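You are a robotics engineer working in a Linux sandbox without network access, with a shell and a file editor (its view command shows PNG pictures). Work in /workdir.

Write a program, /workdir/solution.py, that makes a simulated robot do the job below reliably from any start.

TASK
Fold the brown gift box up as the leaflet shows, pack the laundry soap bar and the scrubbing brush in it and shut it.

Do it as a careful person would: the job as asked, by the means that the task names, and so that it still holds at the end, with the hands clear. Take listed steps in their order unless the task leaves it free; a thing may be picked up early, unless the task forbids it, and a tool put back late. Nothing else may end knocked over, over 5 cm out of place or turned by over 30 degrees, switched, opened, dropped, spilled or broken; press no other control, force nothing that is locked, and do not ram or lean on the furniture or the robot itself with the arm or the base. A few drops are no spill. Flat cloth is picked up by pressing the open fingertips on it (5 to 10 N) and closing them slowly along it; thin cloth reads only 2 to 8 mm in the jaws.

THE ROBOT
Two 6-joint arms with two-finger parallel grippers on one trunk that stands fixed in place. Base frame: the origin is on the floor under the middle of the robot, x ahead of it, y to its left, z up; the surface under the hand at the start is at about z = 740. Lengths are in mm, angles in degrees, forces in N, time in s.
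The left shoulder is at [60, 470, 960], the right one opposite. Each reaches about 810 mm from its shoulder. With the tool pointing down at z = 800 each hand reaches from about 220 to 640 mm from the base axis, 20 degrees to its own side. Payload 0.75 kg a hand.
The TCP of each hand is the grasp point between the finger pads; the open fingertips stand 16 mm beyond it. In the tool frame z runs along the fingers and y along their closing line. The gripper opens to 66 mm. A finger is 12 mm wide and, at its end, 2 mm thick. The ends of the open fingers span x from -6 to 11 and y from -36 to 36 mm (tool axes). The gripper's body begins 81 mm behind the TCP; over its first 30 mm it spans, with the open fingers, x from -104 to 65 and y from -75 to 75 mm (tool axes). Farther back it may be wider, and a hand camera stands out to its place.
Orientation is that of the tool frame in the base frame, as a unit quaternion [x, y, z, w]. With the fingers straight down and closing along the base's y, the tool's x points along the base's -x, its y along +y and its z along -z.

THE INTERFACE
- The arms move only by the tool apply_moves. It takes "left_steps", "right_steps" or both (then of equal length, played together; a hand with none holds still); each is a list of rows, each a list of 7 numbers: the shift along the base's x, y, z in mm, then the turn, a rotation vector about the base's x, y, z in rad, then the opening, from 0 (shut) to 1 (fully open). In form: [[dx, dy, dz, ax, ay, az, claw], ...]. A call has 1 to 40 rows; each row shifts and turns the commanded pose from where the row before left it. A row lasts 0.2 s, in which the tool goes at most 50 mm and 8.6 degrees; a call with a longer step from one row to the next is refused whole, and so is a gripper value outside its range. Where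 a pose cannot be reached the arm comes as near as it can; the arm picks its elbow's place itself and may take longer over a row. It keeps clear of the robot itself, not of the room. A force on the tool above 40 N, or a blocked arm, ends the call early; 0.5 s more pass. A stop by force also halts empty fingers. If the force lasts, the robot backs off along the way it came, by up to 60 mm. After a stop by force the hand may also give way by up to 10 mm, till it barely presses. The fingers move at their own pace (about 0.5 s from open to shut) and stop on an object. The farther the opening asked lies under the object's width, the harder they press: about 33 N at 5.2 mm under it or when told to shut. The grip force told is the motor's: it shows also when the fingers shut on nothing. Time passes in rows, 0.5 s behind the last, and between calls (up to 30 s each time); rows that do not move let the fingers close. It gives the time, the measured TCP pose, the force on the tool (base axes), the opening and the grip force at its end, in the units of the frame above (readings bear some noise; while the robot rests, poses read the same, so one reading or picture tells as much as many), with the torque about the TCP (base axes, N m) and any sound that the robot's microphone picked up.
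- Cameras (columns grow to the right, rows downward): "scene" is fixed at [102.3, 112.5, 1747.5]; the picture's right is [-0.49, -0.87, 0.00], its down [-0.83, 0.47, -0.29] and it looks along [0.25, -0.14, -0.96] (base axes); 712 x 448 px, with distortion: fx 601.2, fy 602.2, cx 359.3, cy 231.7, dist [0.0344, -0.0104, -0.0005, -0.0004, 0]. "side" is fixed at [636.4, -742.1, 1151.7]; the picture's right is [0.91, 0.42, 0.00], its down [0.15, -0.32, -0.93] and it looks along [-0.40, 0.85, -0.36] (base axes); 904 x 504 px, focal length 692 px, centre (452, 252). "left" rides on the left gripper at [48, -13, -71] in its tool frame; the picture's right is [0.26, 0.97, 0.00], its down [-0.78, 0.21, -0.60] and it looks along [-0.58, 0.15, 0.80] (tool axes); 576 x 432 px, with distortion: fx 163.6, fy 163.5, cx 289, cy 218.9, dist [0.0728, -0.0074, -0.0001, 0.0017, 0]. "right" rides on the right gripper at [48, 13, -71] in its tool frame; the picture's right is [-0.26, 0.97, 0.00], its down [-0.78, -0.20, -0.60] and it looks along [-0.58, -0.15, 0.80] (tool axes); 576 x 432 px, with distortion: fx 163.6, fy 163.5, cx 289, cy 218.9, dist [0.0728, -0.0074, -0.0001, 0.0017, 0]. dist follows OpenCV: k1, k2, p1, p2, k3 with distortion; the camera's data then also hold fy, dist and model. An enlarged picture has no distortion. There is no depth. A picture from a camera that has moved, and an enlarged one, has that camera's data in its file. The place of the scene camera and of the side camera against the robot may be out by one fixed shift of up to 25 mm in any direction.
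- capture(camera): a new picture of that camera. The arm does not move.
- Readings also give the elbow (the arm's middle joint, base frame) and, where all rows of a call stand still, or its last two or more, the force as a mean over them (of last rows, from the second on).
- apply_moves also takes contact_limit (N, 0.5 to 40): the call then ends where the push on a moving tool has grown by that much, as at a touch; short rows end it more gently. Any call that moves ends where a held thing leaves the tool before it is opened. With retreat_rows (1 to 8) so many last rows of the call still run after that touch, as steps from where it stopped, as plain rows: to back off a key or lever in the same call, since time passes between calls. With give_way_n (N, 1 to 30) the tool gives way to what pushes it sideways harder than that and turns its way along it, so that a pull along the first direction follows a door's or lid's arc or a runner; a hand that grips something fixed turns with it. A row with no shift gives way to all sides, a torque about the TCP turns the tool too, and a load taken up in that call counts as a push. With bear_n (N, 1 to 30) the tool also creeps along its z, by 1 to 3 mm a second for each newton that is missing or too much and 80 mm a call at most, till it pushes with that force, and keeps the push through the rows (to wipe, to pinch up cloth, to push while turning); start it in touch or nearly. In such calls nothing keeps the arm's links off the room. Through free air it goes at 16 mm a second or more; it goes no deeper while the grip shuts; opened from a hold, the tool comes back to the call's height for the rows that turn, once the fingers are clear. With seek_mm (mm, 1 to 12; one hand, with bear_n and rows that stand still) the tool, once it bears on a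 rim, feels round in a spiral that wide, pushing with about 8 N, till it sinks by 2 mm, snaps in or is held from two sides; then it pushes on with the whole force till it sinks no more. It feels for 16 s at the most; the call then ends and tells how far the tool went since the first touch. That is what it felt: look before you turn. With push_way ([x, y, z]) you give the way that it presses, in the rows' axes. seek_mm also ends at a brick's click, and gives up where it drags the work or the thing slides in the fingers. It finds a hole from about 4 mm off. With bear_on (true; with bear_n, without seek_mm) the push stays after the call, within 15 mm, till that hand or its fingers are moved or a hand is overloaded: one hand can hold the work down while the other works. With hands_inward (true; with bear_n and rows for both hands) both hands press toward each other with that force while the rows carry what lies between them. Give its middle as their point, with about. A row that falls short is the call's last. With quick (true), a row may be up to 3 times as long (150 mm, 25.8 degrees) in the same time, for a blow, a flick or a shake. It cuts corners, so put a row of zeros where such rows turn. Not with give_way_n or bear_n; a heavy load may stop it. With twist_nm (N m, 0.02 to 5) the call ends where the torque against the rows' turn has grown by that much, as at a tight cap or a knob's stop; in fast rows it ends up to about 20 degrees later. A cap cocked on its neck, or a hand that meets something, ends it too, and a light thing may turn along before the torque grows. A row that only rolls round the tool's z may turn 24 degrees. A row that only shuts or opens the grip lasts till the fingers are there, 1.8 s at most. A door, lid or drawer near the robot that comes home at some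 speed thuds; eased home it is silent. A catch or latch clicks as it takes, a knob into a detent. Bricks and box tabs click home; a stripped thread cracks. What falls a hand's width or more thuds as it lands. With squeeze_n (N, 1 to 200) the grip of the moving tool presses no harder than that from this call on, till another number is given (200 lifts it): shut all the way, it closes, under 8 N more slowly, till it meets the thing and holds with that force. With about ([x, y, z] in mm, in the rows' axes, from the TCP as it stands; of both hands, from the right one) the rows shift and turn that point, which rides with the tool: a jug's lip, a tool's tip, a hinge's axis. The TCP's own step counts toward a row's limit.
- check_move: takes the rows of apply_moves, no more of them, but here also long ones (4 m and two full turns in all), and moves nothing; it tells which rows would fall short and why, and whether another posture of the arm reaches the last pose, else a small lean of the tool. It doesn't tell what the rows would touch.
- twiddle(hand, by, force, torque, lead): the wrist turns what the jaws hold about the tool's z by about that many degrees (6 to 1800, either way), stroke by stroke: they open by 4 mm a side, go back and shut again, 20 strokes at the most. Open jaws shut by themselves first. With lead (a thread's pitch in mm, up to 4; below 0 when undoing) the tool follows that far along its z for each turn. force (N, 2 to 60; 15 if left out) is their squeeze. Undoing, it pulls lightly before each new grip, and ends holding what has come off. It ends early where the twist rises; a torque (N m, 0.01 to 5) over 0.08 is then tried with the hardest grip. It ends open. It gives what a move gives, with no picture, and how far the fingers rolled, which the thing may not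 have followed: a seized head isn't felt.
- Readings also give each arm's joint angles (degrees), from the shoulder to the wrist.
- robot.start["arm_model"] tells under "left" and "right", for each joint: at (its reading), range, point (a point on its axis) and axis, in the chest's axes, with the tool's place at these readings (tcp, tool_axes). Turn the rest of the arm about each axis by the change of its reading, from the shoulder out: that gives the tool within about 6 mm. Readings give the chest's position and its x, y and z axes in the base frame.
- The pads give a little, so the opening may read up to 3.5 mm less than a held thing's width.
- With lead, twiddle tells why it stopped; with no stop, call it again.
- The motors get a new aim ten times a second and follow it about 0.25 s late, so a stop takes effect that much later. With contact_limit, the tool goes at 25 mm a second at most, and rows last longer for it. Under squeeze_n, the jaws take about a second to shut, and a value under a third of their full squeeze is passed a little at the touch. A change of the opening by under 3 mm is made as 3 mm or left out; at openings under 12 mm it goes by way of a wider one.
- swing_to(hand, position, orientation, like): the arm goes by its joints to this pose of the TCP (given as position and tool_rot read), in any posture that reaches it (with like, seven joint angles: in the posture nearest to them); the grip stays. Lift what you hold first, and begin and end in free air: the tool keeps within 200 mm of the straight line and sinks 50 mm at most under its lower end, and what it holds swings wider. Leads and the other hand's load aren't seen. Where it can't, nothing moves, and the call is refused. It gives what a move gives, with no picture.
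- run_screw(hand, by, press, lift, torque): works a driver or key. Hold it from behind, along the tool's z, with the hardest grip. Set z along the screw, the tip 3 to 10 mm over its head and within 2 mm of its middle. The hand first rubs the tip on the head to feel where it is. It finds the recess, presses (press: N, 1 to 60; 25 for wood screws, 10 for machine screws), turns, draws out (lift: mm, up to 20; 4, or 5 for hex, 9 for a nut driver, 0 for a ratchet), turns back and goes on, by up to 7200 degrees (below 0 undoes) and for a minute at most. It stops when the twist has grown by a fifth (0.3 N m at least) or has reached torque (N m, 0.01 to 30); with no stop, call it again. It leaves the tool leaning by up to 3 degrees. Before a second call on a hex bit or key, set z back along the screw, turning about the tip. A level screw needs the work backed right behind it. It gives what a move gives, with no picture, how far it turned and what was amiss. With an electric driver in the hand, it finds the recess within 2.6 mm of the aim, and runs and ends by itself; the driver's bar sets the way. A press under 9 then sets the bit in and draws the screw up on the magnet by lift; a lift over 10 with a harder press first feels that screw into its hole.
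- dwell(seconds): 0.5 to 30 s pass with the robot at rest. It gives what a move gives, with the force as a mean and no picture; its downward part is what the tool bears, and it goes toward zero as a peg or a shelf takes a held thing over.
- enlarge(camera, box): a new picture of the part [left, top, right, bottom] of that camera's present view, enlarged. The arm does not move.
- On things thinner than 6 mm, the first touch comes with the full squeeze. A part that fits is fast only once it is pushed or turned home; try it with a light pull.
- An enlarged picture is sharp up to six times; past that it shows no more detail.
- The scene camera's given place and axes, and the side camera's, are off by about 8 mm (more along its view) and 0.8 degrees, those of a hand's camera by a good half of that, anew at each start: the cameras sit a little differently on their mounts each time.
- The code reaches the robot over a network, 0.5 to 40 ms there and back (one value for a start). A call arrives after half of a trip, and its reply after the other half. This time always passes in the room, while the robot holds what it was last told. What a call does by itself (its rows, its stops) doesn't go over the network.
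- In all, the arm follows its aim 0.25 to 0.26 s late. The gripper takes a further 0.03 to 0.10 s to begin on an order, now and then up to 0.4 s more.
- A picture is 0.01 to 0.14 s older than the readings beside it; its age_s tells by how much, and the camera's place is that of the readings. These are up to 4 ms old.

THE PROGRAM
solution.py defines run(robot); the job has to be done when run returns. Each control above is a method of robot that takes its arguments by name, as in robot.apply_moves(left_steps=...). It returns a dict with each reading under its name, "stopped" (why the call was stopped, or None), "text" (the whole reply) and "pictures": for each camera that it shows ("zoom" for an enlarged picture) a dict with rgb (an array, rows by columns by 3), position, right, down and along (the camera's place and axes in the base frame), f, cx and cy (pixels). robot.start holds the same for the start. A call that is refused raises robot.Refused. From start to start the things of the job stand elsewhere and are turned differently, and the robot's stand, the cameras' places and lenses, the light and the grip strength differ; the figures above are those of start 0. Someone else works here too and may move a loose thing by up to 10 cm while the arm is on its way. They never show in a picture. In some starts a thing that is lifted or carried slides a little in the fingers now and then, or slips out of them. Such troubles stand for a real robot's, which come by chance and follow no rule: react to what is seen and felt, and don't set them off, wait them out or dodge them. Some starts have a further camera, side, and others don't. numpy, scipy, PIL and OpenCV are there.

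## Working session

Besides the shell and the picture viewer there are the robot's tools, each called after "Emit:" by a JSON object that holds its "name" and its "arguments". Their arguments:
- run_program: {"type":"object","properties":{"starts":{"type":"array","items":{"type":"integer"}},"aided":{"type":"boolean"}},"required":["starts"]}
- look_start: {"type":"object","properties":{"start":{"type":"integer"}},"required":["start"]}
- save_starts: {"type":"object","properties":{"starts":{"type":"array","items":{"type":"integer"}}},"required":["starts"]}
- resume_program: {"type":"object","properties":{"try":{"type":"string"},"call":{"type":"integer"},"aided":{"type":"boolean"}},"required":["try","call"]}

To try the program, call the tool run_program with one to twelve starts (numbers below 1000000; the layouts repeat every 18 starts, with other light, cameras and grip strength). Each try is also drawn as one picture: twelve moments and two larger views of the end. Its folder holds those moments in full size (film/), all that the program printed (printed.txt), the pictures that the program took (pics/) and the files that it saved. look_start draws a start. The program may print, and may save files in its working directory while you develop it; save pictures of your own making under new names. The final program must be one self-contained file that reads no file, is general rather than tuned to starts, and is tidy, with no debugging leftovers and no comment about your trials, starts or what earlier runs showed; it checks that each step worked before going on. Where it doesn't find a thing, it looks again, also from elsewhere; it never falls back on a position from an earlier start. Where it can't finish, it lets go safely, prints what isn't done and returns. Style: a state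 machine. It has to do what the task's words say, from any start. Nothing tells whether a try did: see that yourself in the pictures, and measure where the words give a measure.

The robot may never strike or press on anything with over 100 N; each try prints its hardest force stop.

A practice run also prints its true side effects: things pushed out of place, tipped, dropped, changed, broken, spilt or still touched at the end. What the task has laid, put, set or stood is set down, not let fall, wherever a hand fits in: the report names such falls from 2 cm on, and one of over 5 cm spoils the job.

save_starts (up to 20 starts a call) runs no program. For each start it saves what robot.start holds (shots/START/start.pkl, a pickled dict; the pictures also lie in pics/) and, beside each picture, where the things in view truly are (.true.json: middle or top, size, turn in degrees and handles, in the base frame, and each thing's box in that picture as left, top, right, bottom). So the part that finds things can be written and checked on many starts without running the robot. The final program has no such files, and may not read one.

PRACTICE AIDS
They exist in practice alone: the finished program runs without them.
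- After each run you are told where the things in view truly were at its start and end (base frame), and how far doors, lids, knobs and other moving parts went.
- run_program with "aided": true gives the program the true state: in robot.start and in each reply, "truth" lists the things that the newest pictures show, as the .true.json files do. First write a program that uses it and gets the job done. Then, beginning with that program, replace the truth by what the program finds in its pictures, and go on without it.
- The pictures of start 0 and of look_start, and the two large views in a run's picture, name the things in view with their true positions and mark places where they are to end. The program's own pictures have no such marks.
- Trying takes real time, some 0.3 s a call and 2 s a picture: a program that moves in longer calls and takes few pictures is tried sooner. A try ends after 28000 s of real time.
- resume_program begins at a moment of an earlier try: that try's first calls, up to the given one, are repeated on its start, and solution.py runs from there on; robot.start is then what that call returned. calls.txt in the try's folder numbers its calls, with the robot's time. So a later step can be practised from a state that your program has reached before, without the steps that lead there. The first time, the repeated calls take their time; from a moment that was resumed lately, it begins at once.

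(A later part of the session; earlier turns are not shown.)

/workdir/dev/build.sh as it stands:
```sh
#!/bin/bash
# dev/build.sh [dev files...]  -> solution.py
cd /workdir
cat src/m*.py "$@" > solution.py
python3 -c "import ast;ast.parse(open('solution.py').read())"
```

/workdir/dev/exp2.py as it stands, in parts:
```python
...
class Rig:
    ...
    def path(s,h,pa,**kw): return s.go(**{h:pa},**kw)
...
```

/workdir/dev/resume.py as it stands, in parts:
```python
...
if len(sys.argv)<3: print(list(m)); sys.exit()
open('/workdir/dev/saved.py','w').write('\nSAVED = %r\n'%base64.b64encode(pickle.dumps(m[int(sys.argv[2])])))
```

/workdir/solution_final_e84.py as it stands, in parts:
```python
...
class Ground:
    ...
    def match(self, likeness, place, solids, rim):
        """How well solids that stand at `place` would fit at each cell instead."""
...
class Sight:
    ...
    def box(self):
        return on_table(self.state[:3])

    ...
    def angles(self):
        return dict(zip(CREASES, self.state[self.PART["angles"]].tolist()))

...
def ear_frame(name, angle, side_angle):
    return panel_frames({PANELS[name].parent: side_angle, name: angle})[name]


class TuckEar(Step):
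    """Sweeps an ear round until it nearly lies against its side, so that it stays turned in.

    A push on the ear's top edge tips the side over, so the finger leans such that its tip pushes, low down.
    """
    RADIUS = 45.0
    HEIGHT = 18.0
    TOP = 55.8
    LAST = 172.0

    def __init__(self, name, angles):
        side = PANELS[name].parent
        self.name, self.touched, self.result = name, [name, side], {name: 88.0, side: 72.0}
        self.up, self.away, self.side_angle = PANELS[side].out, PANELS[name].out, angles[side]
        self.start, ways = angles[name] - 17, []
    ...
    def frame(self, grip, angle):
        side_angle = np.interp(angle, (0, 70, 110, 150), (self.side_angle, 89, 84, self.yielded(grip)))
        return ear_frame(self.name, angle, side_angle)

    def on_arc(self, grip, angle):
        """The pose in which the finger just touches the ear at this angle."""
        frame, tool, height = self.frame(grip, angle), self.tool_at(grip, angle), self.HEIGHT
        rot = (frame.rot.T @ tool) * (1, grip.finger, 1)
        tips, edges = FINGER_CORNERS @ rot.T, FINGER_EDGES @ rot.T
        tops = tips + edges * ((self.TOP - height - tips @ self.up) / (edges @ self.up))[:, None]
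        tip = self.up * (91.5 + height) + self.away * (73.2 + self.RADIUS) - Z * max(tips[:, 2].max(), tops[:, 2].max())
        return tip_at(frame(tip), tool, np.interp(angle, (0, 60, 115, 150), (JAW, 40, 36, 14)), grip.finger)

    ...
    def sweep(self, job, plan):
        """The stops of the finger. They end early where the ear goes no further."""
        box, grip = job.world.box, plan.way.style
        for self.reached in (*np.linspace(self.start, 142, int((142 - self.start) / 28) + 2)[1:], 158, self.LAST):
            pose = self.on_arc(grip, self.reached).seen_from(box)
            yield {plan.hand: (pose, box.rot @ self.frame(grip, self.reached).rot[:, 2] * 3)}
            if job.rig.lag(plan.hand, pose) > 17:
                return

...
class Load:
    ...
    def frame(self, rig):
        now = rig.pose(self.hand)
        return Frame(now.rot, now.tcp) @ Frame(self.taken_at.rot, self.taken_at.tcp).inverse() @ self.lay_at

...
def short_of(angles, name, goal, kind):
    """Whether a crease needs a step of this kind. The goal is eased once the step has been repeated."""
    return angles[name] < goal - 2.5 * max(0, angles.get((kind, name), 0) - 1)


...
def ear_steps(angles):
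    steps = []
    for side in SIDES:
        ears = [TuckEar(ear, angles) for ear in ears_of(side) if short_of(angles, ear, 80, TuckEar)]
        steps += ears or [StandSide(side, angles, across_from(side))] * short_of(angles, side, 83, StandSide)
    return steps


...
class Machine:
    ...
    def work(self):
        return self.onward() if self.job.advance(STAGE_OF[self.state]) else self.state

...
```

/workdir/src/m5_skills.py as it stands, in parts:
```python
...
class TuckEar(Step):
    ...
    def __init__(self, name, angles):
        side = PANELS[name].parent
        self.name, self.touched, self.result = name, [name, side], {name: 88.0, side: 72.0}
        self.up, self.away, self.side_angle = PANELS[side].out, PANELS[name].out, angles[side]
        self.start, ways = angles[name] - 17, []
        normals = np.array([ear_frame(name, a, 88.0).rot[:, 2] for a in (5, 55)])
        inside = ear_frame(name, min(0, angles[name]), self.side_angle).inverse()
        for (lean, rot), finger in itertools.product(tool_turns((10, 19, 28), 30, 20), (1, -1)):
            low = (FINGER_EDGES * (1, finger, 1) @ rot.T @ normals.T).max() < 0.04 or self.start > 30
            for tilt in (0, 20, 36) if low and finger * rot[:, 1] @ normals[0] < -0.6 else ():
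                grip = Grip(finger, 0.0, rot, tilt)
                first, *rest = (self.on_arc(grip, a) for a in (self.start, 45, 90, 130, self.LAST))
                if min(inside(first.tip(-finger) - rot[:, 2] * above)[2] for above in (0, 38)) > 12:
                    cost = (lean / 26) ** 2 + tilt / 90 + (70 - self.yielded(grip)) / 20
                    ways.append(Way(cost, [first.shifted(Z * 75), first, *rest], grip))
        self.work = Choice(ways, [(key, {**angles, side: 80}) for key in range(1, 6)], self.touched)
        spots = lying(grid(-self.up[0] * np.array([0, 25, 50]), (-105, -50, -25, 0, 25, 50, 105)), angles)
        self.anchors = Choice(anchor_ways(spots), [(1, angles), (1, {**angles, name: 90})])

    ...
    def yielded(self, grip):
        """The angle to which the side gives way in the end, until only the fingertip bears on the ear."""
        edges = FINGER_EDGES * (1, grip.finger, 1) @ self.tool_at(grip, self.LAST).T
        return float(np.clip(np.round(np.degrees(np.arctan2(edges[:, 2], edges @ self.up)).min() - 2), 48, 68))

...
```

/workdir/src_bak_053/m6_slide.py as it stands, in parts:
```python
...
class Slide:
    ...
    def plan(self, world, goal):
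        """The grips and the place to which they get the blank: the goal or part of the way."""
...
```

```bash
cd /workdir && cat > dev/ears.py <<'E'
import glob,re,sys,collections
rows=[]
for f in sorted(glob.glob('/workdir/runs/0[78]*_start*/printed.txt')):
    L=open(f).read().split('\n'); ang={}; cur=None; yaw=None
    for l in L:
        if l.startswith('== '):
            if cur: rows.append(cur); cur=None
            m=re.match(r'== TuckEar (\w+) (\w+) ear (\w+) cost (\S+) z (\S+) tip (\S+) anchor (\S+) (\S+)',l)
            if m:
                e=m[1][0]+m[2][0]+'e'; s=m[1][0]+'s'
                cur=dict(run=f.split('/')[-2],e=e,s=s,hand=m[3],cost=m[4],z=m[5],anchor=m[7],s0=ang.get(s),e0=ang.get(e),seq=[],box=yaw,end=None,tr='')
            continue
        for k,v in re.findall(r'\b(ls|rs|lfe|lbe|rfe|rbe)=(-?[\d.]+)',l): ang[k]=float(v)
        m=re.search(r'#\d+ \((-?\d+,-?\d+,-?\d+)',l)
        if m: yaw=m[1]
        if cur and l.strip().startswith('lag'):
            m=re.search(r'tip (\S+) F (\S+)',l); cur['seq'].append((ang.get(cur['e']),ang.get(cur['s']),m[1],m[2]))
        if cur and 'TROUBLE' in l and cur['end'] is None: cur['tr']='T'
        if cur and l.strip().startswith('done') and cur['end'] is None: cur['end']=ang.get(cur['e'])
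    if cur: rows.append(cur)
if __name__=='__main__':
    print(len(rows))
    bad=[r for r in rows if r['end'] is None or r['end']<85]
    print(len(bad))
    for r in bad: print(r['run'],r['e'],r['hand'],r['cost'],'z',r['z'],'box',r['box'],'s0',r['s0'],'e0',r['e0'],'->',r['end'],r['tr'],' '.join(f'{a:.0f}/{b:.0f}' for a,b,_,_ in r['seq']))
    c=collections.Counter(); b=collections.Counter()
    for r in rows:
        z=[int(x) for x in r['z'].split(',')]; key=(z[0]*(1 if r['e'][0]=='l' else -1), z[1]*(-1 if r['e'][1]=='b' else 1))
        c[key]+=1; b[key]+= r in bad
    for k in sorted(c): print(k,c[k],b[k])
    print(collections.Counter(int(r['end']) for r in rows if r['end'] and r['end']>=70).most_common())
E
python3 dev/ears.py
```

```text
429
65
070_start22 lfe right 3.1 z 4,2,-9 box 441,4,63 s0 89.0 e0 -41.0 -> 39.0  -29/89 -5/89 25/89 47/92 72/92 77/91 77/86
070_start24 lbe right 3.0 z 2,-1,-10 box 394,58,73 s0 92.0 e0 -38.0 -> 59.0  -27/92 -7/92 20/92 46/92 60/92 60/93 65/95
070_start25 lfe right 2.9 z 4,2,-9 box 417,29,63 s0 93.0 e0 -39.0 -> 42.0  -26/93 -6/93 24/93 46/93 76/93 78/93 80/88
070_start27 lbe right 3.3 z 5,0,-9 box 412,127,79 s0 88.0 e0 -13.0 -> 33.0  -1/88 22/88 46/93 65/93 65/93 65/93
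070_start27 lbe right 3.3 z 5,0,-9 box 419,132,80 s0 82.0 e0 33.0 -> 39.0  50/82 72/92 72/92 72/92
070_start27 lbe right 3.4 z 5,0,-9 box 420,132,80 s0 82.0 e0 39.0 -> 51.0  58/82 79/87 80/90 80/92 93/74
070_start34 lfe right 3.3 z 5,0,-9 box 419,62,65 s0 93.0 e0 -40.0 -> 34.0  -32/93 -6/93 24/93 50/93 66/93 69/93 74/90
070_start35 lfe right 3.9 z 5,0,-9 box 436,27,76 s0 82.0 e0 -34.0 -> 30.0  -25/82 -0/83 27/87 47/91 58/91 58/91 69/91
070_start35 lfe right 3.3 z 5,0,-9 box 436,26,75 s0 88.0 e0 30.0 -> 52.0  52/88 68/91 80/92 87/84 102/67 97/69 70/77
071_start24 lbe right 3.0 z 2,-1,-10 box 393,60,74 s0 92.0 e0 -38.0 -> 26.0  -26/92 -6/92 20/92 45/92 59/92 59/93 63/95
071_start24 lbe right 3.2 z 3,0,-9 box 398,64,72 s0 90.0 e0 26.0 -> 27.0  44/90 60/92 60/92 60/95
071_start24 rbe left 2.9 z -5,0,-9 box 402,66,71 s0 91.0 e0 -37.0 -> 26.0  -22/91 -2/91 23/91 43/93 58/93 58/93 61/93
071_start27 lbe right 3.7 z 5,0,-9 box 410,131,79 s0 93.0 e0 -40.0 -> 22.0  -26/93 -6/93 20/93 46/93 58/93 58/93 58/94
071_start27 lbe right 3.8 z 5,0,-9 box 417,140,76 s0 91.0 e0 22.0 -> 35.0  39/91 65/92 72/92 72/92
071_start27 lbe right 3.7 z 5,0,-9 box 419,139,76 s0 86.0 e0 35.0 -> 35.0  54/86 64/92 64/92 64/92
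071_start27 lbe right 3.9 z 5,0,-9 box 422,140,76 s0 86.0 e0 35.0 -> 56.0  53/86 74/92 80/92 79/92 114/83 99/82 96/82
071_start42 lbe right 2.6 z 2,-1,-10 box 397,63,76 s0 86.0 e0 -35.0 -> 27.0  -23/86 2/86 35/86 59/91 61/92 65/93
071_start42 lbe right 3.0 z 3,0,-9 box 403,68,75 s0 86.0 e0 27.0 -> 27.0  47/86 60/92 60/92 60/95
071_start42 lbe right 3.2 z 3,2,-9 box 409,73,73 s0 85.0 e0 27.0 -> 30.0  45/85 64/92 64/92 64/94
071_start42 lbe right 2.7 z 3,0,-9 box 412,73,73 s0 83.0 e0 30.0 -> 30.0  49/83 60/92 60/92 60/95
071_start42 lbe right 2.9 z 3,0,-9 box 417,75,72 s0 84.0 e0 30.0 -> 34.0  50/84 68/91 68/92 68/93
071_start45 lbe right 3.4 z 5,0,-9 box 417,140,82 s0 87.0 e0 -13.0 -> 39.0  -1/87 20/87 42/93 65/92 65/92 65/92 82/84 74/78
071_start45 lbe right 3.1 z 4,-2,-9 box 444,137,96 s0 86.0 e0 39.0 -> 48.0  54/86 74/86 78/92 79/92
071_start45 lbe right 3.1 z 4,-2,-9 box 447,138,97 s0 85.0 e0 48.0 -> 74.0  69/85 91/90 130/91 142/79
073_start39 lfe right 3.2 z 4,2,-9 box 422,29,65 s0 92.0 e0 -39.0 -> 40.0  -28/92 -4/92 27/92 48/92 75/92 78/92 79/86
073_start43 lfe right 3.5 z 5,0,-9 box 457,35,68 s0 83.0 e0 -40.0 -> 30.0  -27/83 -5/83 24/87 50/92 59/92 69/92 69/92
073_start43 lfe right 3.2 z 5,0,-9 box 458,34,68 s0 88.0 e0 30.0 -> 47.0  57/88 70/92 75/92 85/89 91/70
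073_start44 lfe right 3.2 z 5,0,-9 box 414,68,66 s0 92.0 e0 -39.0 -> 35.0  -27/92 -2/92 25/92 45/92 70/92 70/92 74/90
073_start48 lfe right 3.0 z 4,2,-9 box 412,35,64 s0 92.0 e0 -39.0 -> 40.0  -25/92 -4/92 25/92 45/93 74/92 77/92 77/87
073_start53 lfe right 3.0 z 4,2,-9 box 416,27,64 s0 92.0 e0 -39.0 -> 40.0  -27/92 -4/92 23/92 45/93 75/92 78/92 78/90
073_start54 rbe left 3.0 z -5,0,-9 box 396,59,72 s0 90.0 e0 -37.0 -> 26.0  -26/90 -4/90 21/90 42/90 58/92 58/92 60/92
074_start55 rbe left 3.9 z -3,-2,-9 box 386,146,41 s0 89.0 e0 -39.0 -> 43.0  -28/89 -6/89 17/89 41/90 65/90 79/92 84/92
074_start63 lbe right 3.7 z 5,0,-9 box 417,138,82 s0 87.0 e0 -13.0 -> 30.0  -1/87 20/87 46/92 58/92 58/92 58/93
075_start56 lbe right 3.4 z 3,-2,-9 box 447,62,64 s0 94.0 e0 -40.0 -> 51.0  -27/94 -8/94 19/94 44/93 67/92 67/92 80/92
075_start56 lbe right 3.2 z 3,0,-9 box 452,60,65 s0 91.0 e0 51.0 -> 52.0  73/91 71/92 77/92
075_start57 lbe right 2.8 z 2,-1,-10 box 417,31,64 s0 92.0 e0 -38.0 -> 25.0  -27/92 -4/92 23/92 44/93 59/93 60/93 65/94
075_start61 lfe right 3.1 z 4,2,-9 box 448,28,59 s0 92.0 e0 -39.0 -> 52.0  -28/92 -6/92 23/92 46/93 75/92 77/92 90/86
075_start63 lbe right 3.6 z 5,0,-9 box 417,136,82 s0 87.0 e0 -13.0 -> 33.0  -2/87 22/87 45/93 64/93 64/93 64/93
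077_start63 lbe right 3.5 z 5,0,-9 box 414,135,82 s0 87.0 e0 -13.0 -> 41.0  -1/87 20/87 45/93 64/93 64/93 64/93 83/84 77/78
077_start63 lbe right 3.1 z 4,-2,-9 box 440,133,96 s0 84.0 e0 41.0 -> 56.0  55/84 78/84 82/91 81/92
077_start71 lfe right 3.0 z 4,2,-9 box 362,86,64 s0 93.0 e0 -39.0 -> 40.0  -26/93 -5/93 22/93 48/93 76/93 78/93 77/88
077_start71 lfe right 2.5 z 3,0,-9 box 363,84,64 s0 90.0 e0 40.0 -> 65.0  61/90 78/91 85/91 101/85 116/71 117/68 119/67
077_start72 lfe right 3.1 z 5,0,-9 box 394,60,73 s0 93.0 e0 -40.0 -> 33.0  -27/93 -6/93 26/93 46/93 65/93 67/93 73/90
077_start72 lfe right 2.9 z 3,0,-9 box 395,59,73 s0 86.0 e0 33.0 -> 63.0  57/86 75/91 84/91 103/86 116/80 116/79 116/78
077_start81 lbe right 4.0 z 5,0,-9 box 406,145,80 s0 93.0 e0 -40.0 -> 21.0  -27/93 -8/93 18/93 46/93 58/93 58/93 58/94
081_start72 rbe left 3.0 z -5,0,-9 box 393,58,72 s0 88.0 e0 -38.0 -> 25.0  -26/88 -6/88 21/88 45/91 59/92 59/92 60/92
081_start74 lfe right 2.9 z 3,0,-9 box 427,47,64 s0 86.0 e0 -34.0 -> 24.0  -21/86 5/86 40/89 58/91 58/92 59/93
081_start74 lfe right 2.7 z 3,0,-9 box 427,47,64 s0 83.0 e0 24.0 -> 59.0  44/83 66/88 81/88 95/84 114/73 110/75 109/76
081_start78 rbe left 3.1 z -5,0,-9 box 394,58,72 s0 92.0 e0 -38.0 -> 44.0 T -24/92 -4/92 18/92 42/93 58/93 58/93 60/93
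081_start86 rbe left 3.7 z -2,0,-10 box 414,90,63 s0 84.0 e0 -9.0 -> 32.0  3/84 20/86 41/87 62/92 63/94 64/96
081_start89 lbe right 2.4 z 3,0,-9 box 414,87,83 s0 90.0 e0 -36.0 -> 23.0  -18/90 4/90 34/90 58/92 59/92 59/95
081_start89 lbe right 2.5 z 3,0,-9 box 420,94,81 s0 87.0 e0 23.0 -> 41.0  41/87 64/92 79/92 79/92
081_start99 lbe right 3.4 z 5,0,-9 box 416,135,81 s0 88.0 e0 -13.0 -> 34.0  -1/88 22/89 47/92 66/92 66/92 66/92
081_start99 lbe right 3.8 z 5,0,-9 box 423,140,81 s0 81.0 e0 34.0 -> 55.0  52/81 74/88 81/90 81/92 100/80 102/74 98/75
083_start103 rbe right 2.2 z -3,-2,-9 box 426,89,-154 s0 93.0 e0 -38.0 -> 53.0  -22/93 -4/93 20/93 46/93 72/92 84/92 82/92
083_start104 lfe right 2.9 z 4,2,-9 box 403,125,45 s0 92.0 e0 -37.0 -> 73.0  -24/92 -4/92 21/92 48/92 74/92 81/92 116/91 138/82
083_start104 lfe right 2.9 z 4,2,-9 box 402,124,44 s0 79.0 e0 73.0 -> 77.0  97/81 102/82 128/82 140/80
083_start107 lfe right 3.8 z 5,0,-9 box 444,30,74 s0 83.0 e0 -40.0 -> 32.0  -26/83 -4/83 25/85 50/91 61/92 69/92 69/92
083_start107 lfe right 3.2 z 5,0,-9 box 443,29,73 s0 87.0 e0 32.0 -> 52.0  56/87 70/91 82/92 87/87 99/73 97/72 96/70
083_start97 lfe right 3.2 z 4,2,-9 box 457,24,58 s0 92.0 e0 -39.0 -> 40.0  -30/92 -7/92 23/92 47/92 74/92 77/91 81/86
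086_start140 lbe right 2.8 z 3,0,-9 box 435,58,63 s0 86.0 e0 -34.0 -> 24.0  -20/86 2/86 36/86 59/92 59/92 59/95
086_start140 lbe right 3.2 z 3,0,-9 box 438,59,61 s0 85.0 e0 24.0 -> 27.0  41/85 58/90 60/92 60/92
086_start140 lbe right 2.9 z 3,0,-9 box 445,61,61 s0 68.0 e0 27.0 -> 21.0 T 
086_start140 lbe right 2.8 z 3,0,-9 box 447,59,61 s0 87.0 e0 21.0 -> 57.0  38/87 65/92 79/92 88/91 104/70 101/65 102/61
086_start153 lbe right 3.7 z 5,0,-9 box 416,140,82 s0 88.0 e0 -14.0 -> 30.0  -4/88 20/88 45/91 58/92 58/92 58/94
(-2, 0) 1 0
(0, 3) 34 0
(0, 5) 1 0
(1, 2) 93 0
(2, -1) 1 0
(2, 0) 14 1
(2, 1) 36 4
(2, 3) 68 0
(2, 4) 3 0
(3, -2) 2 1
(3, 0) 42 15
(3, 2) 60 3
(4, 2) 23 13
(5, 0) 51 28
[(92, 63), (88, 58), (94, 51), (90, 43), (89, 39), (91, 34), (93, 33), (95, 25), (96, 10), (87, 6), (97, 1), (74, 1), (86, 1), (73, 1), (77, 1)]
```

```bash
cd /workdir; cd dev && cat > g87.py <<'E'
import sys; sys.path.insert(0,'/workdir')
import numpy as np, collections, re, glob
import solution_final_e84 as s
from ears import rows
ang={k:0.0 for k in s.CREASES}; ang.update({'left side':88.,'right side':88.,'left front ear':-38.})
t=s.TuckEar('left front ear',ang)
tab=collections.defaultdict(list)
for w in t.work.ways:
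    g=w.style
    if g.lean: continue
    over=[(s.FINGER_EDGES*(1,g.finger,1)@g.rot.T@s.ear_frame('left front ear',a,88.).rot[:,2]).max() for a in (5,55,70,85,100)]
    tab[tuple(np.round(g.rot[:,2]*10).astype(int)[:2])].append((int(round(np.degrees(np.arctan2(*( -g.finger*g.rot[1::-1,1]))))),g.finger,np.round(over,2),round(w.cost,1)))
for k in sorted(tab):
    for r in tab[k]: print(k,*r)
print('successes of the bad leans')
c=collections.Counter()
for r in rows:
    z=[int(x) for x in r['z'].split(',')]; key=(z[0]*(1 if r['e'][0]=='l' else -1), z[1]*(-1 if r['e'][1]=='b' else 1))
    if key in ((3,0),(4,2),(5,0),(3,2),(2,1),(2,0)): c[key,r['e'],r['hand'],int(r['box'].split(',')[2])//30*30,'ok' if r['end'] and r['end']>=85 else 'BAD']+=1
for k in sorted(c): print(*k,c[k],end=' | ')
print()
err=collections.Counter()
for f in glob.glob('/workdir/runs/0[78]*_start*/printed.txt'):
    on=False
    for l in open(f):
        if l.startswith('####'): on='EARS' in l
        if on and ' | err' in l:
            err['n']+=1
            for k,v in re.findall(r'([lr][fb]e)([+-]\d+)',l.split('| err')[1]):
                tv=re.search(k+r'=(-?[\d.]+)',l)
                if tv and float(tv[1])>60: err[int(v)]+=1
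print(err)
wt=[]
for f in glob.glob('/workdir/runs/08[136]*_start*/printed.txt'):
    for l in open(f):
        if l.startswith('#### PACK'): wt.append(float(re.search(r'wt=([\d.]+)',l)[1]))
print(sorted(wt))
E
timeout 300 python3 g87.py; grep -n "BEARABLE\|^EASY" ../src/*.py | head
```

```text
(np.int64(0), np.int64(3)) -9 -1 [-0.    0.    0.01  0.03  0.12] 1.1
(np.int64(0), np.int64(3)) -9 1 [-0.    0.    0.01  0.03  0.12] 1.1
(np.int64(0), np.int64(5)) -9 -1 [-0.02 -0.13 -0.15 -0.13 -0.04] 1.9
(np.int64(0), np.int64(5)) -9 1 [-0.02 -0.13 -0.15 -0.13 -0.04] 1.9
(np.int64(2), np.int64(1)) 10 -1 [-0.19  0.03  0.12  0.2   0.27] 1.0
(np.int64(2), np.int64(1)) 10 1 [-0.19  0.03  0.12  0.2   0.27] 1.0
(np.int64(2), np.int64(3)) -10 -1 [-0.18 -0.06 -0.01  0.07  0.2 ] 1.6
(np.int64(2), np.int64(3)) -29 -1 [-0.06  0.01  0.08  0.18  0.28] 1.6
(np.int64(2), np.int64(3)) -10 1 [-0.18 -0.06 -0.01  0.07  0.2 ] 1.6
(np.int64(2), np.int64(3)) -29 1 [-0.06  0.01  0.08  0.18  0.28] 1.6
(np.int64(2), np.int64(4)) -9 -1 [-0.28 -0.23 -0.17 -0.08  0.08] 2.3
(np.int64(2), np.int64(4)) -27 -1 [-0.16 -0.16 -0.1   0.03  0.15] 2.3
(np.int64(2), np.int64(4)) -45 -1 [-0.05 -0.07  0.    0.08  0.16] 2.3
(np.int64(2), np.int64(4)) -9 1 [-0.28 -0.23 -0.17 -0.08  0.08] 2.3
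(np.int64(2), np.int64(4)) -27 1 [-0.16 -0.16 -0.1   0.03  0.15] 2.3
(np.int64(2), np.int64(4)) -45 1 [-0.05 -0.07  0.    0.08  0.16] 2.3
(np.int64(3), np.int64(2)) -10 -1 [-0.28 -0.02  0.07  0.19  0.35] 1.6
(np.int64(3), np.int64(2)) -10 1 [-0.28 -0.02  0.07  0.19  0.35] 1.6
(np.int64(4), np.int64(2)) -10 -1 [-0.43 -0.17 -0.05  0.1   0.3 ] 2.3
(np.int64(4), np.int64(2)) -30 -1 [-0.32 -0.11  0.04  0.21  0.37] 2.3
(np.int64(4), np.int64(2)) -10 1 [-0.43 -0.17 -0.05  0.1   0.3 ] 2.3
(np.int64(4), np.int64(2)) -30 1 [-0.32 -0.11  0.04  0.21  0.37] 2.3
(np.int64(5), np.int64(0)) -11 -1 [-0.44  0.02  0.17  0.34  0.54] 2.3
(np.int64(5), np.int64(0)) -11 1 [-0.44  0.02  0.17  0.34  0.54] 2.3
successes of the bad leans
(2, 0) lbe right 30 ok 1 | (2, 0) lfe left -180 ok 4 | (2, 0) lfe right 30 ok 2 | (2, 0) lfe right 60 ok 1 | (2, 0) rbe left 30 ok 4 | (2, 0) rbe left 60 BAD 1 | (2, 0) rbe left 60 ok 1 | (2, 1) lbe left -30 ok 1 | (2, 1) lbe right 60 BAD 4 | (2, 1) lbe right 60 ok 8 | (2, 1) lbe right 90 ok 1 | (2, 1) lbe right 120 ok 1 | (2, 1) lfe right 0 ok 2 | (2, 1) lfe right 30 ok 8 | (2, 1) lfe right 60 ok 1 | (2, 1) rbe left 30 ok 2 | (2, 1) rbe left 60 ok 3 | (2, 1) rfe left -180 ok 1 | (2, 1) rfe left 90 ok 2 | (2, 1) rfe left 120 ok 1 | (2, 1) rfe left 150 ok 1 | (3, 0) lbe right 30 ok 2 | (3, 0) lbe right 60 BAD 11 | (3, 0) lbe right 60 ok 6 | (3, 0) lfe right 30 ok 6 | (3, 0) lfe right 60 BAD 4 | (3, 0) lfe right 60 ok 10 | (3, 0) rfe left 30 ok 1 | (3, 0) rfe left 90 ok 2 | (3, 2) lbe right 30 ok 1 | (3, 2) lbe right 60 BAD 1 | (3, 2) lbe right 60 ok 10 | (3, 2) lbe right 90 ok 1 | (3, 2) lbe right 120 ok 3 | (3, 2) lfe left -180 ok 1 | (3, 2) lfe right 30 ok 11 | (3, 2) lfe right 60 ok 3 | (3, 2) rbe left 30 BAD 1 | (3, 2) rbe left 30 ok 11 | (3, 2) rbe left 60 ok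 8 | (3, 2) rbe right -180 BAD 1 | (3, 2) rbe right -180 ok 3 | (3, 2) rbe right -150 ok 2 | (3, 2) rfe left 90 ok 2 | (3, 2) rfe left 120 ok 1 | (4, 2) lbe right 60 ok 2 | (4, 2) lbe right 90 BAD 3 | (4, 2) lbe right 90 ok 4 | (4, 2) lfe right 30 BAD 4 | (4, 2) lfe right 30 ok 2 | (4, 2) lfe right 60 BAD 6 | (4, 2) lfe right 60 ok 2 | (5, 0) lbe right 30 ok 1 | (5, 0) lbe right 60 BAD 15 | (5, 0) lfe right 30 ok 2 | (5, 0) lfe right 60 BAD 9 | (5, 0) lfe right 60 ok 18 | (5, 0) rbe left 60 BAD 4 | (5, 0) rbe left 60 ok 2 | 
Counter({'n': 732, 4: 7, -4: 1})
[86.0, 89.0, 89.0, 89.0, 89.0, 89.0, 90.0, 90.0, 90.0, 90.0, 91.0, 91.0, 91.0, 91.0, 91.0, 91.0, 92.0, 92.0, 92.0, 92.0, 93.0, 94.0, 94.0, 95.0]
../src/m3_plan.py:12:TRIFLING, EASY, BEARABLE = 1.2, 3.0, 4.0  # costs of plans
../src/m3_plan.py:26:    bearable: float = BEARABLE  # grows where the table is too cramped for a good plan
../src/m3_plan.py:154:    return max(TRIFLING, plan.cost) if plan and plan.cost < world.bearable else 2 * BEARABLE
../src/m6_slide.py:128:        if plan and plan.cost < BEARABLE + 2:
../src/m6_slide.py:160:    turnable, cramped = max(world.angles[side] for side in SIDES) > 65, world.bearable > BEARABLE
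../src/m7_job.py:338:            self.world.failed, self.world.bearable = (), min(self.world.bearable + 0.7, 1.8 * BEARABLE)
../src/m7_job.py:360:            self.world.bearable = BEARABLE
```

```bash
cd /workdir && cat dev/resume.py && cat > dev/e87.py <<'E'
import sys; sys.path.insert(0,'/workdir/dev'); from ed import *
sub(J, 'if short_of(angles, ear, 80, TuckEar)]', 'if angles[ear] < TuckEar.LEAST]')
sub(K, '''    A push on the ear's top edge tips the side over, so the finger leans such that its tip pushes, low down.
    """
    RADIUS = 45.0
''', '''    A push on the ear's top edge tips the side over and jams the ear on the blank. So the finger leans such that
    its tip pushes, low down, and it slides toward the crease as it goes, which draws the side back.
    """
    LEAST = 82.0  # an ear that rests short of this blocks the wall that rises behind it
''')
sub(K, '''        tip = self.up * (91.5 + height) + self.away * (73.2 + self.RADIUS) - Z * max(tips[:, 2].max(), tops[:, 2].max())
''', '''        radius = np.interp(angle, (30, 85, 115, 150), (46, 38, 41, 45))
        tip = self.up * (91.5 + height) + self.away * (73.2 + radius) - Z * max(tips[:, 2].max(), tops[:, 2].max())
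''')
sub(K, '''            yield {plan.hand: (pose, box.rot @ self.frame(grip, self.reached).rot[:, 2] * 3)}
''', '''            rubbing = self.away * np.interp(self.reached, (35, 60, 95, 125), (0, -2, -2, 0))
            yield {plan.hand: (pose, box.rot @ (self.frame(grip, self.reached).rot[:, 2] * 3 + rubbing))}
''')
E
python3 dev/e87.py && grep -n "RADIUS" src/*.py | head; echo 'DevMachine.until = State.FRONT' > dev/t87.py; python3 dev/resume.py 086_start140 233 && dev/build.sh dev/harness.py dev/t87.py dev/saved.py && python3 -c "import solution; print('ok')"
```

```text
# usage: resume.py RUN CALL -> dev/saved.py (put it after harness.py in the build)
import sys,glob,pickle,base64
m=pickle.load(open(glob.glob('/workdir/runs/'+sys.argv[1]+'*')[-1]+'/marks.pkl','rb'))
if len(sys.argv)<3: print(list(m)); sys.exit()
open('/workdir/dev/saved.py','w').write('\nSAVED = %r\n'%base64.b64encode(pickle.dumps(m[int(sys.argv[2])])))
src/m1_model.py:192:TRUNK_RADIUS = 85.0
src/m3_plan.py:30:        nearest = np.minimum(cuboid_distance(points, *PLATFORM), np.hypot(points[..., 0], points[..., 1]) - TRUNK_RADIUS) - berth
ok
```

Emit:
{"name": "resume_program", "arguments": {"try": "086_start140", "call": 233, "aided": true}}

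```text
start 140: the program ran to its end; ended at 526 s after 173 calls; force stops 0; side effects: none; picture: runs/087_start140/film.png
truly, at the start (base frame, mm): brown gift box middle [313.0, 175.0, 741.0], turned 18.0 degrees; laundry soap bar middle [611.0, -104.0, 754.0], turned 79.0 degrees; brown gift box inside top [313.0, 177.0, 743.0], turned 18.0 degrees; scrubbing brush middle [538.0, 77.0, 755.0], turned 39.0 degrees; brown gift box right side middle [428.0, 212.0, 741.0], turned to -0.0 degrees (shut 90.0, open 0.0); brown gift box back wall middle [281.0, 275.0, 741.0], turned to -0.0 degrees (shut 90.0, open 0.0); brown gift box right back ear middle [396.0, 310.0, 741.0], turned to 0.0 degrees (shut 90.0, open 0.0); brown gift box front wall middle [346.0, 75.0, 741.0], turned to -0.0 degrees (shut 90.0, open 0.0); brown gift box right front ear middle [459.0, 115.0, 741.0], turned to -0.0 degrees (shut 90.0, open 0.0); brown gift box left side middle [199.0, 138.0, 741.0], turned to 0.0 degrees (shut 90.0, open 0.0); brown gift box wall top middle [356.0, 45.0, 741.0], turned to -0.0 degrees (shut 90.0, open 0.0); brown gift box lid middle [250.0, 371.0, 741.0], turned to 0.0 degrees (shut 90.0, open 0.0); brown gift box right lid wing middle [352.0, 407.0, 741.0], turned to 0.0 degrees (shut 90.0, open 0.0); brown gift box left back ear middle [167.0, 236.0, 741.0], turned to 0.0 degrees (shut 90.0, open 0.0); brown gift box inner wall middle [365.0, 15.0, 741.0], turned to -0.0 degrees (shut 90.0, open 0.0); brown gift box left front ear middle [231.0, 41.0, 741.0], turned to -0.0 degrees (shut 90.0, open 0.0)
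truly, at the end (base frame, mm): brown gift box middle [426.0, 10.0, 742.0], turned 153.0 degrees; laundry soap bar middle [597.0, -252.0, 754.0], turned 25.0 degrees; brown gift box inside top [426.0, 9.0, 743.0], turned 153.0 degrees; scrubbing brush middle [658.0, 204.0, 755.0], turned 8.0 degrees; brown gift box right lid wing middle [235.0, -127.0, 742.0], turned to 0.3 degrees (shut 90.0, open 0.0); brown gift box right back ear middle [338.0, -26.0, 771.0], turned to 92.4 degrees (shut 90.0, open 0.0); brown gift box lid middle [334.0, -173.0, 741.0], turned to -0.0 degrees (shut 90.0, open 0.0); brown gift box back wall middle [379.0, -84.0, 742.0], turned to -0.0 degrees (shut 90.0, open 0.0); brown gift box right side middle [344.0, 52.0, 770.0], turned to 87.8 degrees (shut 90.0, open 0.0); brown gift box right front ear middle [403.0, 105.0, 771.0], turned to 88.1 degrees (shut 90.0, open 0.0); brown gift box lid flap middle [291.0, -258.0, 741.0], turned to 0.0 degrees (shut 90.0, open 0.0); brown gift box left back ear middle [452.0, -81.0, 772.0], turned to 96.2 degrees (shut 90.0, open 0.0); brown gift box left lid wing middle [430.0, -225.0, 742.0], turned to 0.5 degrees (shut 90.0, open 0.0); brown gift box left side middle [510.0, -32.0, 770.0], turned to 86.2 degrees (shut 90.0, open 0.0); brown gift box front wall middle [474.0, 104.0, 742.0], turned to 0.2 degrees (shut 90.0, open 0.0); brown gift box wall top middle [488.0, 133.0, 742.0], turned to 0.2 degrees (shut 90.0, open 0.0)
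truly, parts that move: brown gift box right side turns from 90 (shut) to 0 (open) degrees: -0 at the start, -0 to 150.8 on the way, 87.8 at the end; brown gift box back wall turns from 90 (shut) to 0 (open) degrees: -0 at the start, -2.2 to 0.4 on the way, -0 at the end; brown gift box right back ear turns from 90 (shut) to 0 (open) degrees: 0 at the start, -34.1 to 172 on the way, 92.4 at the end; brown gift box front wall turns from 90 (shut) to 0 (open) degrees: -0 at the start, -0 to 0.6 on the way, 0.2 at the end; brown gift box right front ear turns from 90 (shut) to 0 (open) degrees: -0 at the start, -33.9 to 172 on the way, 88.1 at the end; brown gift box left side turns from 90 (shut) to 0 (open) degrees: 0 at the start, 0 to 159.5 on the way, 86.2 at the end; brown gift box wall top turns from 90 (shut) to 0 (open) degrees: -0 at the start, -0 to 0.2 on the way, 0.2 at the end; brown gift box lid turns from 90 (shut) to 0 (open) degrees: 0 at the start, -0.9 to 1.6 on the way, -0 at the end
```

```bash
cd /workdir; cut -c1-130 runs/087_start140/printed.txt | sed 's/ p bar.*//' | grep -v glance
```

```text
   NOTE 1.47 times; it has an f, cx and cy of its own
#### EARS t=290 #233 (435,58,63) ls=86 lfe=-34 lbe=-34 rs=87 rfe=-14 rbe=-14
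== TuckEar left back ear right cost 2.8 z 3,0,-9 tip -104,88,27 anchor 50,-50,3 -1,-2,-10
   lag 1,-3,-4 tip -114,115,22 F 5,1,-2 A 51,-55,3 F 1,2,-19 t=306 #245 (437,56,63) lbe=-20
   lag -3,1,0 tip -92,116,19 F 8,1,-2 A 51,-55,3 F 1,2,-19 t=306 #246 (437,56,63) lbe=4.0
   lag -4,2,1 tip -72,110,20 F 10,-0,-1 A 51,-55,3 F -0,2,-19 t=307 #247 (437,56,63) lbe=36
   lag -0,1,1 tip -61,100,19 F 9,-3,-2 A 51,-55,3 F 1,3,-19 t=308 #248 (437,56,63) ls=89 lbe=57
   lag 5,2,3 tip -59,98,19 F 14,-6,-3 A 51,-56,3 F 1,3,-18 t=310 #249 (437,56,63) ls=92 lbe=64
   lag 18,-2,9 tip -54,100,19 F 17,-8,-2 A 52,-56,3 F -1,2,-23 t=311 #250 (438,58,62^1) bw=-2.2 l=1.6 ls=93
   done t=319 #256 (438,58,62) ls=84 lfe=-34 lbe=28 rs=87 rfe=-14 rbe=-14
== TuckEar left back ear right cost 3.0 z 3,0,-9 tip -57,113,30 anchor 50,-25,3 -1,-2,-10
   lag -6,1,-1 tip -66,106,21 F 10,1,-1 A 50,-30,3 F -2,-4,-24 t=334 #267 (439,57,62) lbe=47
   lag -3,0,-1 tip -58,98,21 F 10,-3,-2 A 50,-30,3 F -1,-3,-23 t=335 #268 (439,57,62) ls=86 lbe=73
   lag -1,1,0 tip -55,92,21 F 10,-3,-4 A 50,-30,3 F -0,-3,-24 t=336 #269 (439,57,62) ls=88 lbe=92
   lag 10,-2,4 tip -51,91,24 F 10,-3,-1 A 50,-30,3 F -1,-4,-24 t=336 #270 (439,57,62) ls=91 lbe=91
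   lag -2,2,3 tip -69,46,37 F -11,0,3 A 50,-30,3 F -0,-4,-26 t=338 #271 (440,57,63) ls=82 lbe=172
   lag 3,-9,-9 tip -76,43,43 F -14,-2,-2 A 50,-30,4 F -1,-4,-31 t=339 #272 (440,57,63^1) ls=75
   lag 8,-17,-14 tip -80,45,39 F -13,-5,-12 A 44,-29,4 F 2,0,-24 t=340 #273 (435,53,61) ls=76 lfe=-24
   done t=349 #279 (434,52,61) ls=77 lfe=-21 lbe=96 rs=87 rfe=-14 rbe=-14
== TuckEar right back ear left cost 2.0 z -1,-2,-10 tip 95,100,21 anchor -50,-50,3 3,0,-10
   lag 4,5,-2 tip 94,119,21 F 1,6,3 A -49,-50,3 F 1,-0,-20 t=363 #289 (435,55,61) ls=80 lfe=-26 rbe=-1.1
   lag 0,1,-2 tip 79,117,22 F -3,-6,-1 A -49,-50,3 F 2,0,-21 t=364 #290 (435,55,61) rbe=18
   lag -2,-0,-0 tip 67,107,20 F -2,-6,-2 A -49,-50,3 F 0,-0,-21 t=364 #291 (435,55,61) rs=88 rbe=42
   lag -4,-1,-2 tip 60,93,22 F -1,-7,-1 A -49,-50,3 F 0,-0,-19 t=366 #292 (435,55,61) rs=87 rbe=71
   lag -4,-3,-0 tip 59,83,22 F 0,-8,-1 A -49,-50,3 F 1,0,-20 t=367 #293 (435,55,61) rbe=97
   lag -1,-4,2 tip 55,71,26 F -1,-8,-2 A -49,-50,3 F -0,-0,-20 t=368 #294 (436,55,61) rs=88 rbe=127
   lag 0,-5,2 tip 72,48,32 F -1,-7,-2 A -49,-50,3 F 0,-0,-20 t=369 #295 (436,55,61) rs=72 rbe=154
   lag 2,1,2 tip 81,35,27 F 0,-6,-2 A -49,-50,3 F 1,-0,-20 t=370 #296 (436,55,61) rbe=172
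   lag 6,8,-2 tip 82,30,24 F 3,-6,-7 A -48,-51,3 F 1,-1,-22 t=371 #297 (437,55,61) rs=70
   done t=378 #303 (437,56,61) ls=80 lfe=-27 lbe=96 rs=70 rfe=-10? rbe=92
== TuckEar left front ear right cost 3.0 z 3,0,-9 tip -102,-94,23 anchor 50,0,3 -2,-1,-10
   lag -2,-4,-3 tip -107,-116,19 F 8,-5,-1 A 50,-1,5 F -0,-2,-20 t=392 #313 (437,56,61) lfe=-12
   lag 2,-2,-0 tip -87,-116,20 F 9,-3,-2 A 50,-1,5 F 0,-3,-20 t=393 #314 (437,56,61) lfe=11
   lag 3,-3,0 tip -69,-108,21 F 10,-2,-1 A 50,-1,5 F 0,-3,-20 t=394 #315 (437,56,61) ls=84 lfe=41
   lag 1,-3,-0 tip -58,-98,20 F 10,1,-2 A 50,-1,5 F -0,-2,-22 t=395 #316 (437,56,61) ls=88 lfe=69
   lag 1,-0,1 tip -55,-93,20 F 9,1,-2 A 50,-1,5 F -1,-4,-20 t=395 #317 (437,56,61) ls=90 lfe=90
   lag -7,9,5 tip -52,-92,24 F 11,2,-1 A 50,-1,5 F 1,-4,-21 t=396 #318 (437,56,61) ls=92
   lag 7,-3,5 tip -69,-42,35 F -10,2,3 A 50,-1,5 F 0,-3,-21 t=397 #319 (437,56,61) ls=70 lfe=160
   lag 1,0,4 tip -84,-35,29 F -10,2,2 A 50,-1,5 F -1,-2,-21 t=398 #320 (437,56,61) ls=62 lfe=172
   lag -1,2,3 tip -94,-32,21 F -10,2,2 A 50,-1,5 F 0,-2,-22 t=399 #321 (437,56,61) ls=46
   done t=409 #327 (437,56,61) ls=68 lfe=92 lbe=96 rs=70 rfe=-10 rbe=92
== StandSide left side right cost 0.2 z 4,2,-9 tip -114,-1,51 anchor 70,0,3 0,0,-10
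   lag -1,-2,-1 tip -101,0,47 F -0,-0,4 A 71,-0,3 F -4,-1,-22 t=425 #341 (437,55,61) ls=80
   lag 0,-1,-3 tip -93,1,50 F 8,-1,-1 A 71,-0,3 F -4,-1,-23 t=426 #342 (437,55,61) ls=90
   lag 1,2,-0 tip -91,-0,47 F 15,-2,-6 A 71,-0,2 F -4,0,-22 t=427 #343 (437,55,61) ls=92
   done t=436 #349 (437,55,61) ls=87 lfe=92 lbe=96 rs=70 rfe=-10 rbe=92
== Move to 435,0,153 cpu 34
== Carry box left cost 0.1 z 0,-2,-10 tip 104,0,35
   carried tip -55,79,38 F 0,0,-2 A -474,-126,306 F -0,1,4 t=464 #357 (424,7,153) rs=90
   done t=470 #362 (424,7,153) l=-0.9 ls=86 lfe=92? lbe=96 rs=88 rfe=-10 rbe=92
== TuckEar right front ear left cost 2.4 z -1,2,-10 tip 91,-103,22 anchor -50,0,3 -0,-5,-9
   lag -4,2,-3 tip 93,-119,22 F -6,0,-1 A -52,-4,5 F 0,-0,-21 t=485 #373 (426,10,153) bw=0.3 rfe=2.0
   lag 0,0,-2 tip 78,-117,21 F -7,1,-1 A -52,-4,5 F 1,-1,-22 t=486 #374 (426,10,153) rs=89 rfe=20
   lag 3,2,0 tip 66,-104,19 F -6,3,-0 A -52,-4,5 F -0,-0,-22 t=487 #375 (426,10,153) rs=91 rfe=47
   lag 6,7,0 tip 59,-87,20 F -6,3,-2 A -52,-4,5 F -1,-1,-22 t=488 #376 (426,10,153) rs=89 rfe=80
   lag 7,3,2 tip 59,-79,21 F -6,3,-1 A -52,-4,5 F 1,-0,-22 t=488 #377 (426,10,153) rs=88 rfe=95
   lag -1,-7,3 tip 54,-76,25 F -8,3,-1 A -52,-4,5 F -0,-1,-22 t=490 #378 (426,10,153) rfe=102
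   lag 1,-3,3 tip 71,-48,30 F 8,-3,2 A -52,-4,5 F 1,-1,-22 t=491 #379 (426,10,153) rs=71 rfe=149
   lag -0,-3,2 tip 84,-36,27 F 7,-3,2 A -52,-4,5 F -0,-1,-22 t=492 #380 (426,10,153) rs=64 rfe=165
   lag -4,-3,-1 tip 90,-34,24 F 8,-3,3 A -52,-4,5 F -1,-0,-23 t=492 #381 (426,10,153) rs=61 rfe=172
   done t=503 #387 (426,10,153) l=-0.8 ls=86 lfe=92? lbe=96 rs=70 rfe=88 rbe=92
== StandSide right side left cost 1.2 z -3,0,-10 tip 113,0,49 anchor -70,100,3 -1,-2,-10
   lag -7,0,-4 tip 97,-3,50 F 0,-1,4 A -70,97,5 F 2,1,-21 t=516 #398 (426,10,153) l=0.0 rs=87
   lag -3,-1,-2 tip 93,-2,49 F -5,4,-1 A -70,97,5 F 3,0,-22 t=517 #399 (426,10,153) rs=92
   lag 3,-2,2 tip 93,-1,45 F -12,6,-4 A -70,97,5 F 3,2,-17 t=518 #400 (426,10,153) 
   done t=526 #406 (426,10,153) ls=86 lfe=92? lbe=96 rs=88 rfe=88 rbe=92
The box is folded, packed and shut.
END t=526 #406 (426,10,153) ls=86 lfe=92? lbe=96 rs=88 rfe=88 rbe=92
                                                                                                                                  
```

```bash
cd /workdir && cp src_bak_085/m5_skills.py src_bak_085/m7_job.py src/ && cat > dev/e87.py <<'E'
import sys; sys.path.insert(0,'/workdir/dev'); from ed import *
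sub(J, 'if short_of(angles, ear, 80, TuckEar)]', 'if angles[ear] < TuckEar.LEAST]')
sub(K, '''    A push on the ear's top edge tips the side over, so the finger leans such that its tip pushes, low down.
    """
    RADIUS = 45.0
''', '''    A push on the ear's top edge tips the side over and jams the ear on the blank. So the finger leans such that
    its tip pushes, low down, and not far out over the side.
    """
    LEAST = 82.0  # an ear that rests short of this blocks the wall that rises behind it
    RADIUS = 45.0
''')
sub(K, '''+ (70 - self.yielded(grip)) / 20
''', '''+ (70 - self.yielded(grip)) / 20 + 2 * (-rot[:, 2] @ self.up > 0.3)
''')
E
python3 dev/e87.py; cat dev/dry3.py
```

```text
# usage: dry3.py starts.. : the state machine's plans, offline, on the rooms of run 067 (else rooms.pkl)
from g1 import *
import dry
I=dry.I
class Dry(Job):
    def __init__(s,i):
        s.done={'tabs':0,'soap bar':0,'brush':0}; s.out=[]; s.G=None; s.load=None
        if glob.glob(f'/workdir/runs/067_start{i}'):
            L,S,P,V,G=load(f'067_start{i}'); near=S.box.flat(); e,ends=find_table(G); lf=find_leaflet(G,e,near)[1]
            s.world=World(S.box,e,lf,{},{**dict.fromkeys(CREASES,0.),**s.done},ends); print('corner',I(e((0,ends[0],0))[:2]),ends); s.G=Job.grounds(s,V)
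            s.world.things={n:find_thing(n,s.G,near,700)[1] for n in SIZES}
        else: s.world=dry.world_of(i)
    def survey(s,wide=False): return None
    def grounds(s,v):
        for g in s.G: g.leave_out([f(block(n)) for n,f in s.world.things.items()])
        return s.G
    def carry_out(s,step,plan):
        w=s.world; tag=f"{type(step).__name__[0]}{''.join(x[0] for x in step.name.split())}{plan.cost:.0f}"
        w.angles={**w.angles,**step.result}
        if isinstance(step,Pack): del w.things[step.name]; s.done[step.name]=1
        elif isinstance(step,Transfer): w.things[step.name]=w.box@step.place; tag=f"Park-{step.name[:2]}({I(w.things[step.name].flat())}){plan.cost:.0f}"
        elif isinstance(step,Carry): w.box=on_table(step.places[-1]); tag=f'[C {I(w.box.flat())} {plan.cost:.0f}]'
        elif isinstance(step,Drag) and step.name=='box': w.box=on_table(w.box.flat()+step.shift); tag=f'[D {I(w.box.flat())} {plan.cost:.0f}]'
        elif isinstance(step,Drag): w.things[step.name]=Frame(np.eye(3),step.shift)@w.things[step.name]; tag=f'Fetch-{step.name[:2]}({I(w.things[step.name].flat())}){plan.cost:.0f}'
        s.out.append(tag)
    def withdraw(s): pass
class M(Machine):
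    MOST_TROUBLES=4
    def check(s): return s.onward()
    def note_trouble(s,e):
        super().note_trouble(e)
        s.job.out.append("TROUBLE")
        if not isinstance(e,Trouble): raise e
if __name__=='__main__':
    for i in map(int,sys.argv[1:]):
        t=time.time(); j=Dry(i); m=M(j); m.state=m.task=State.CLEAR; m.run(); print(i,f'{time.time()-t:.0f}s',' '.join(j.out),flush=True)
```

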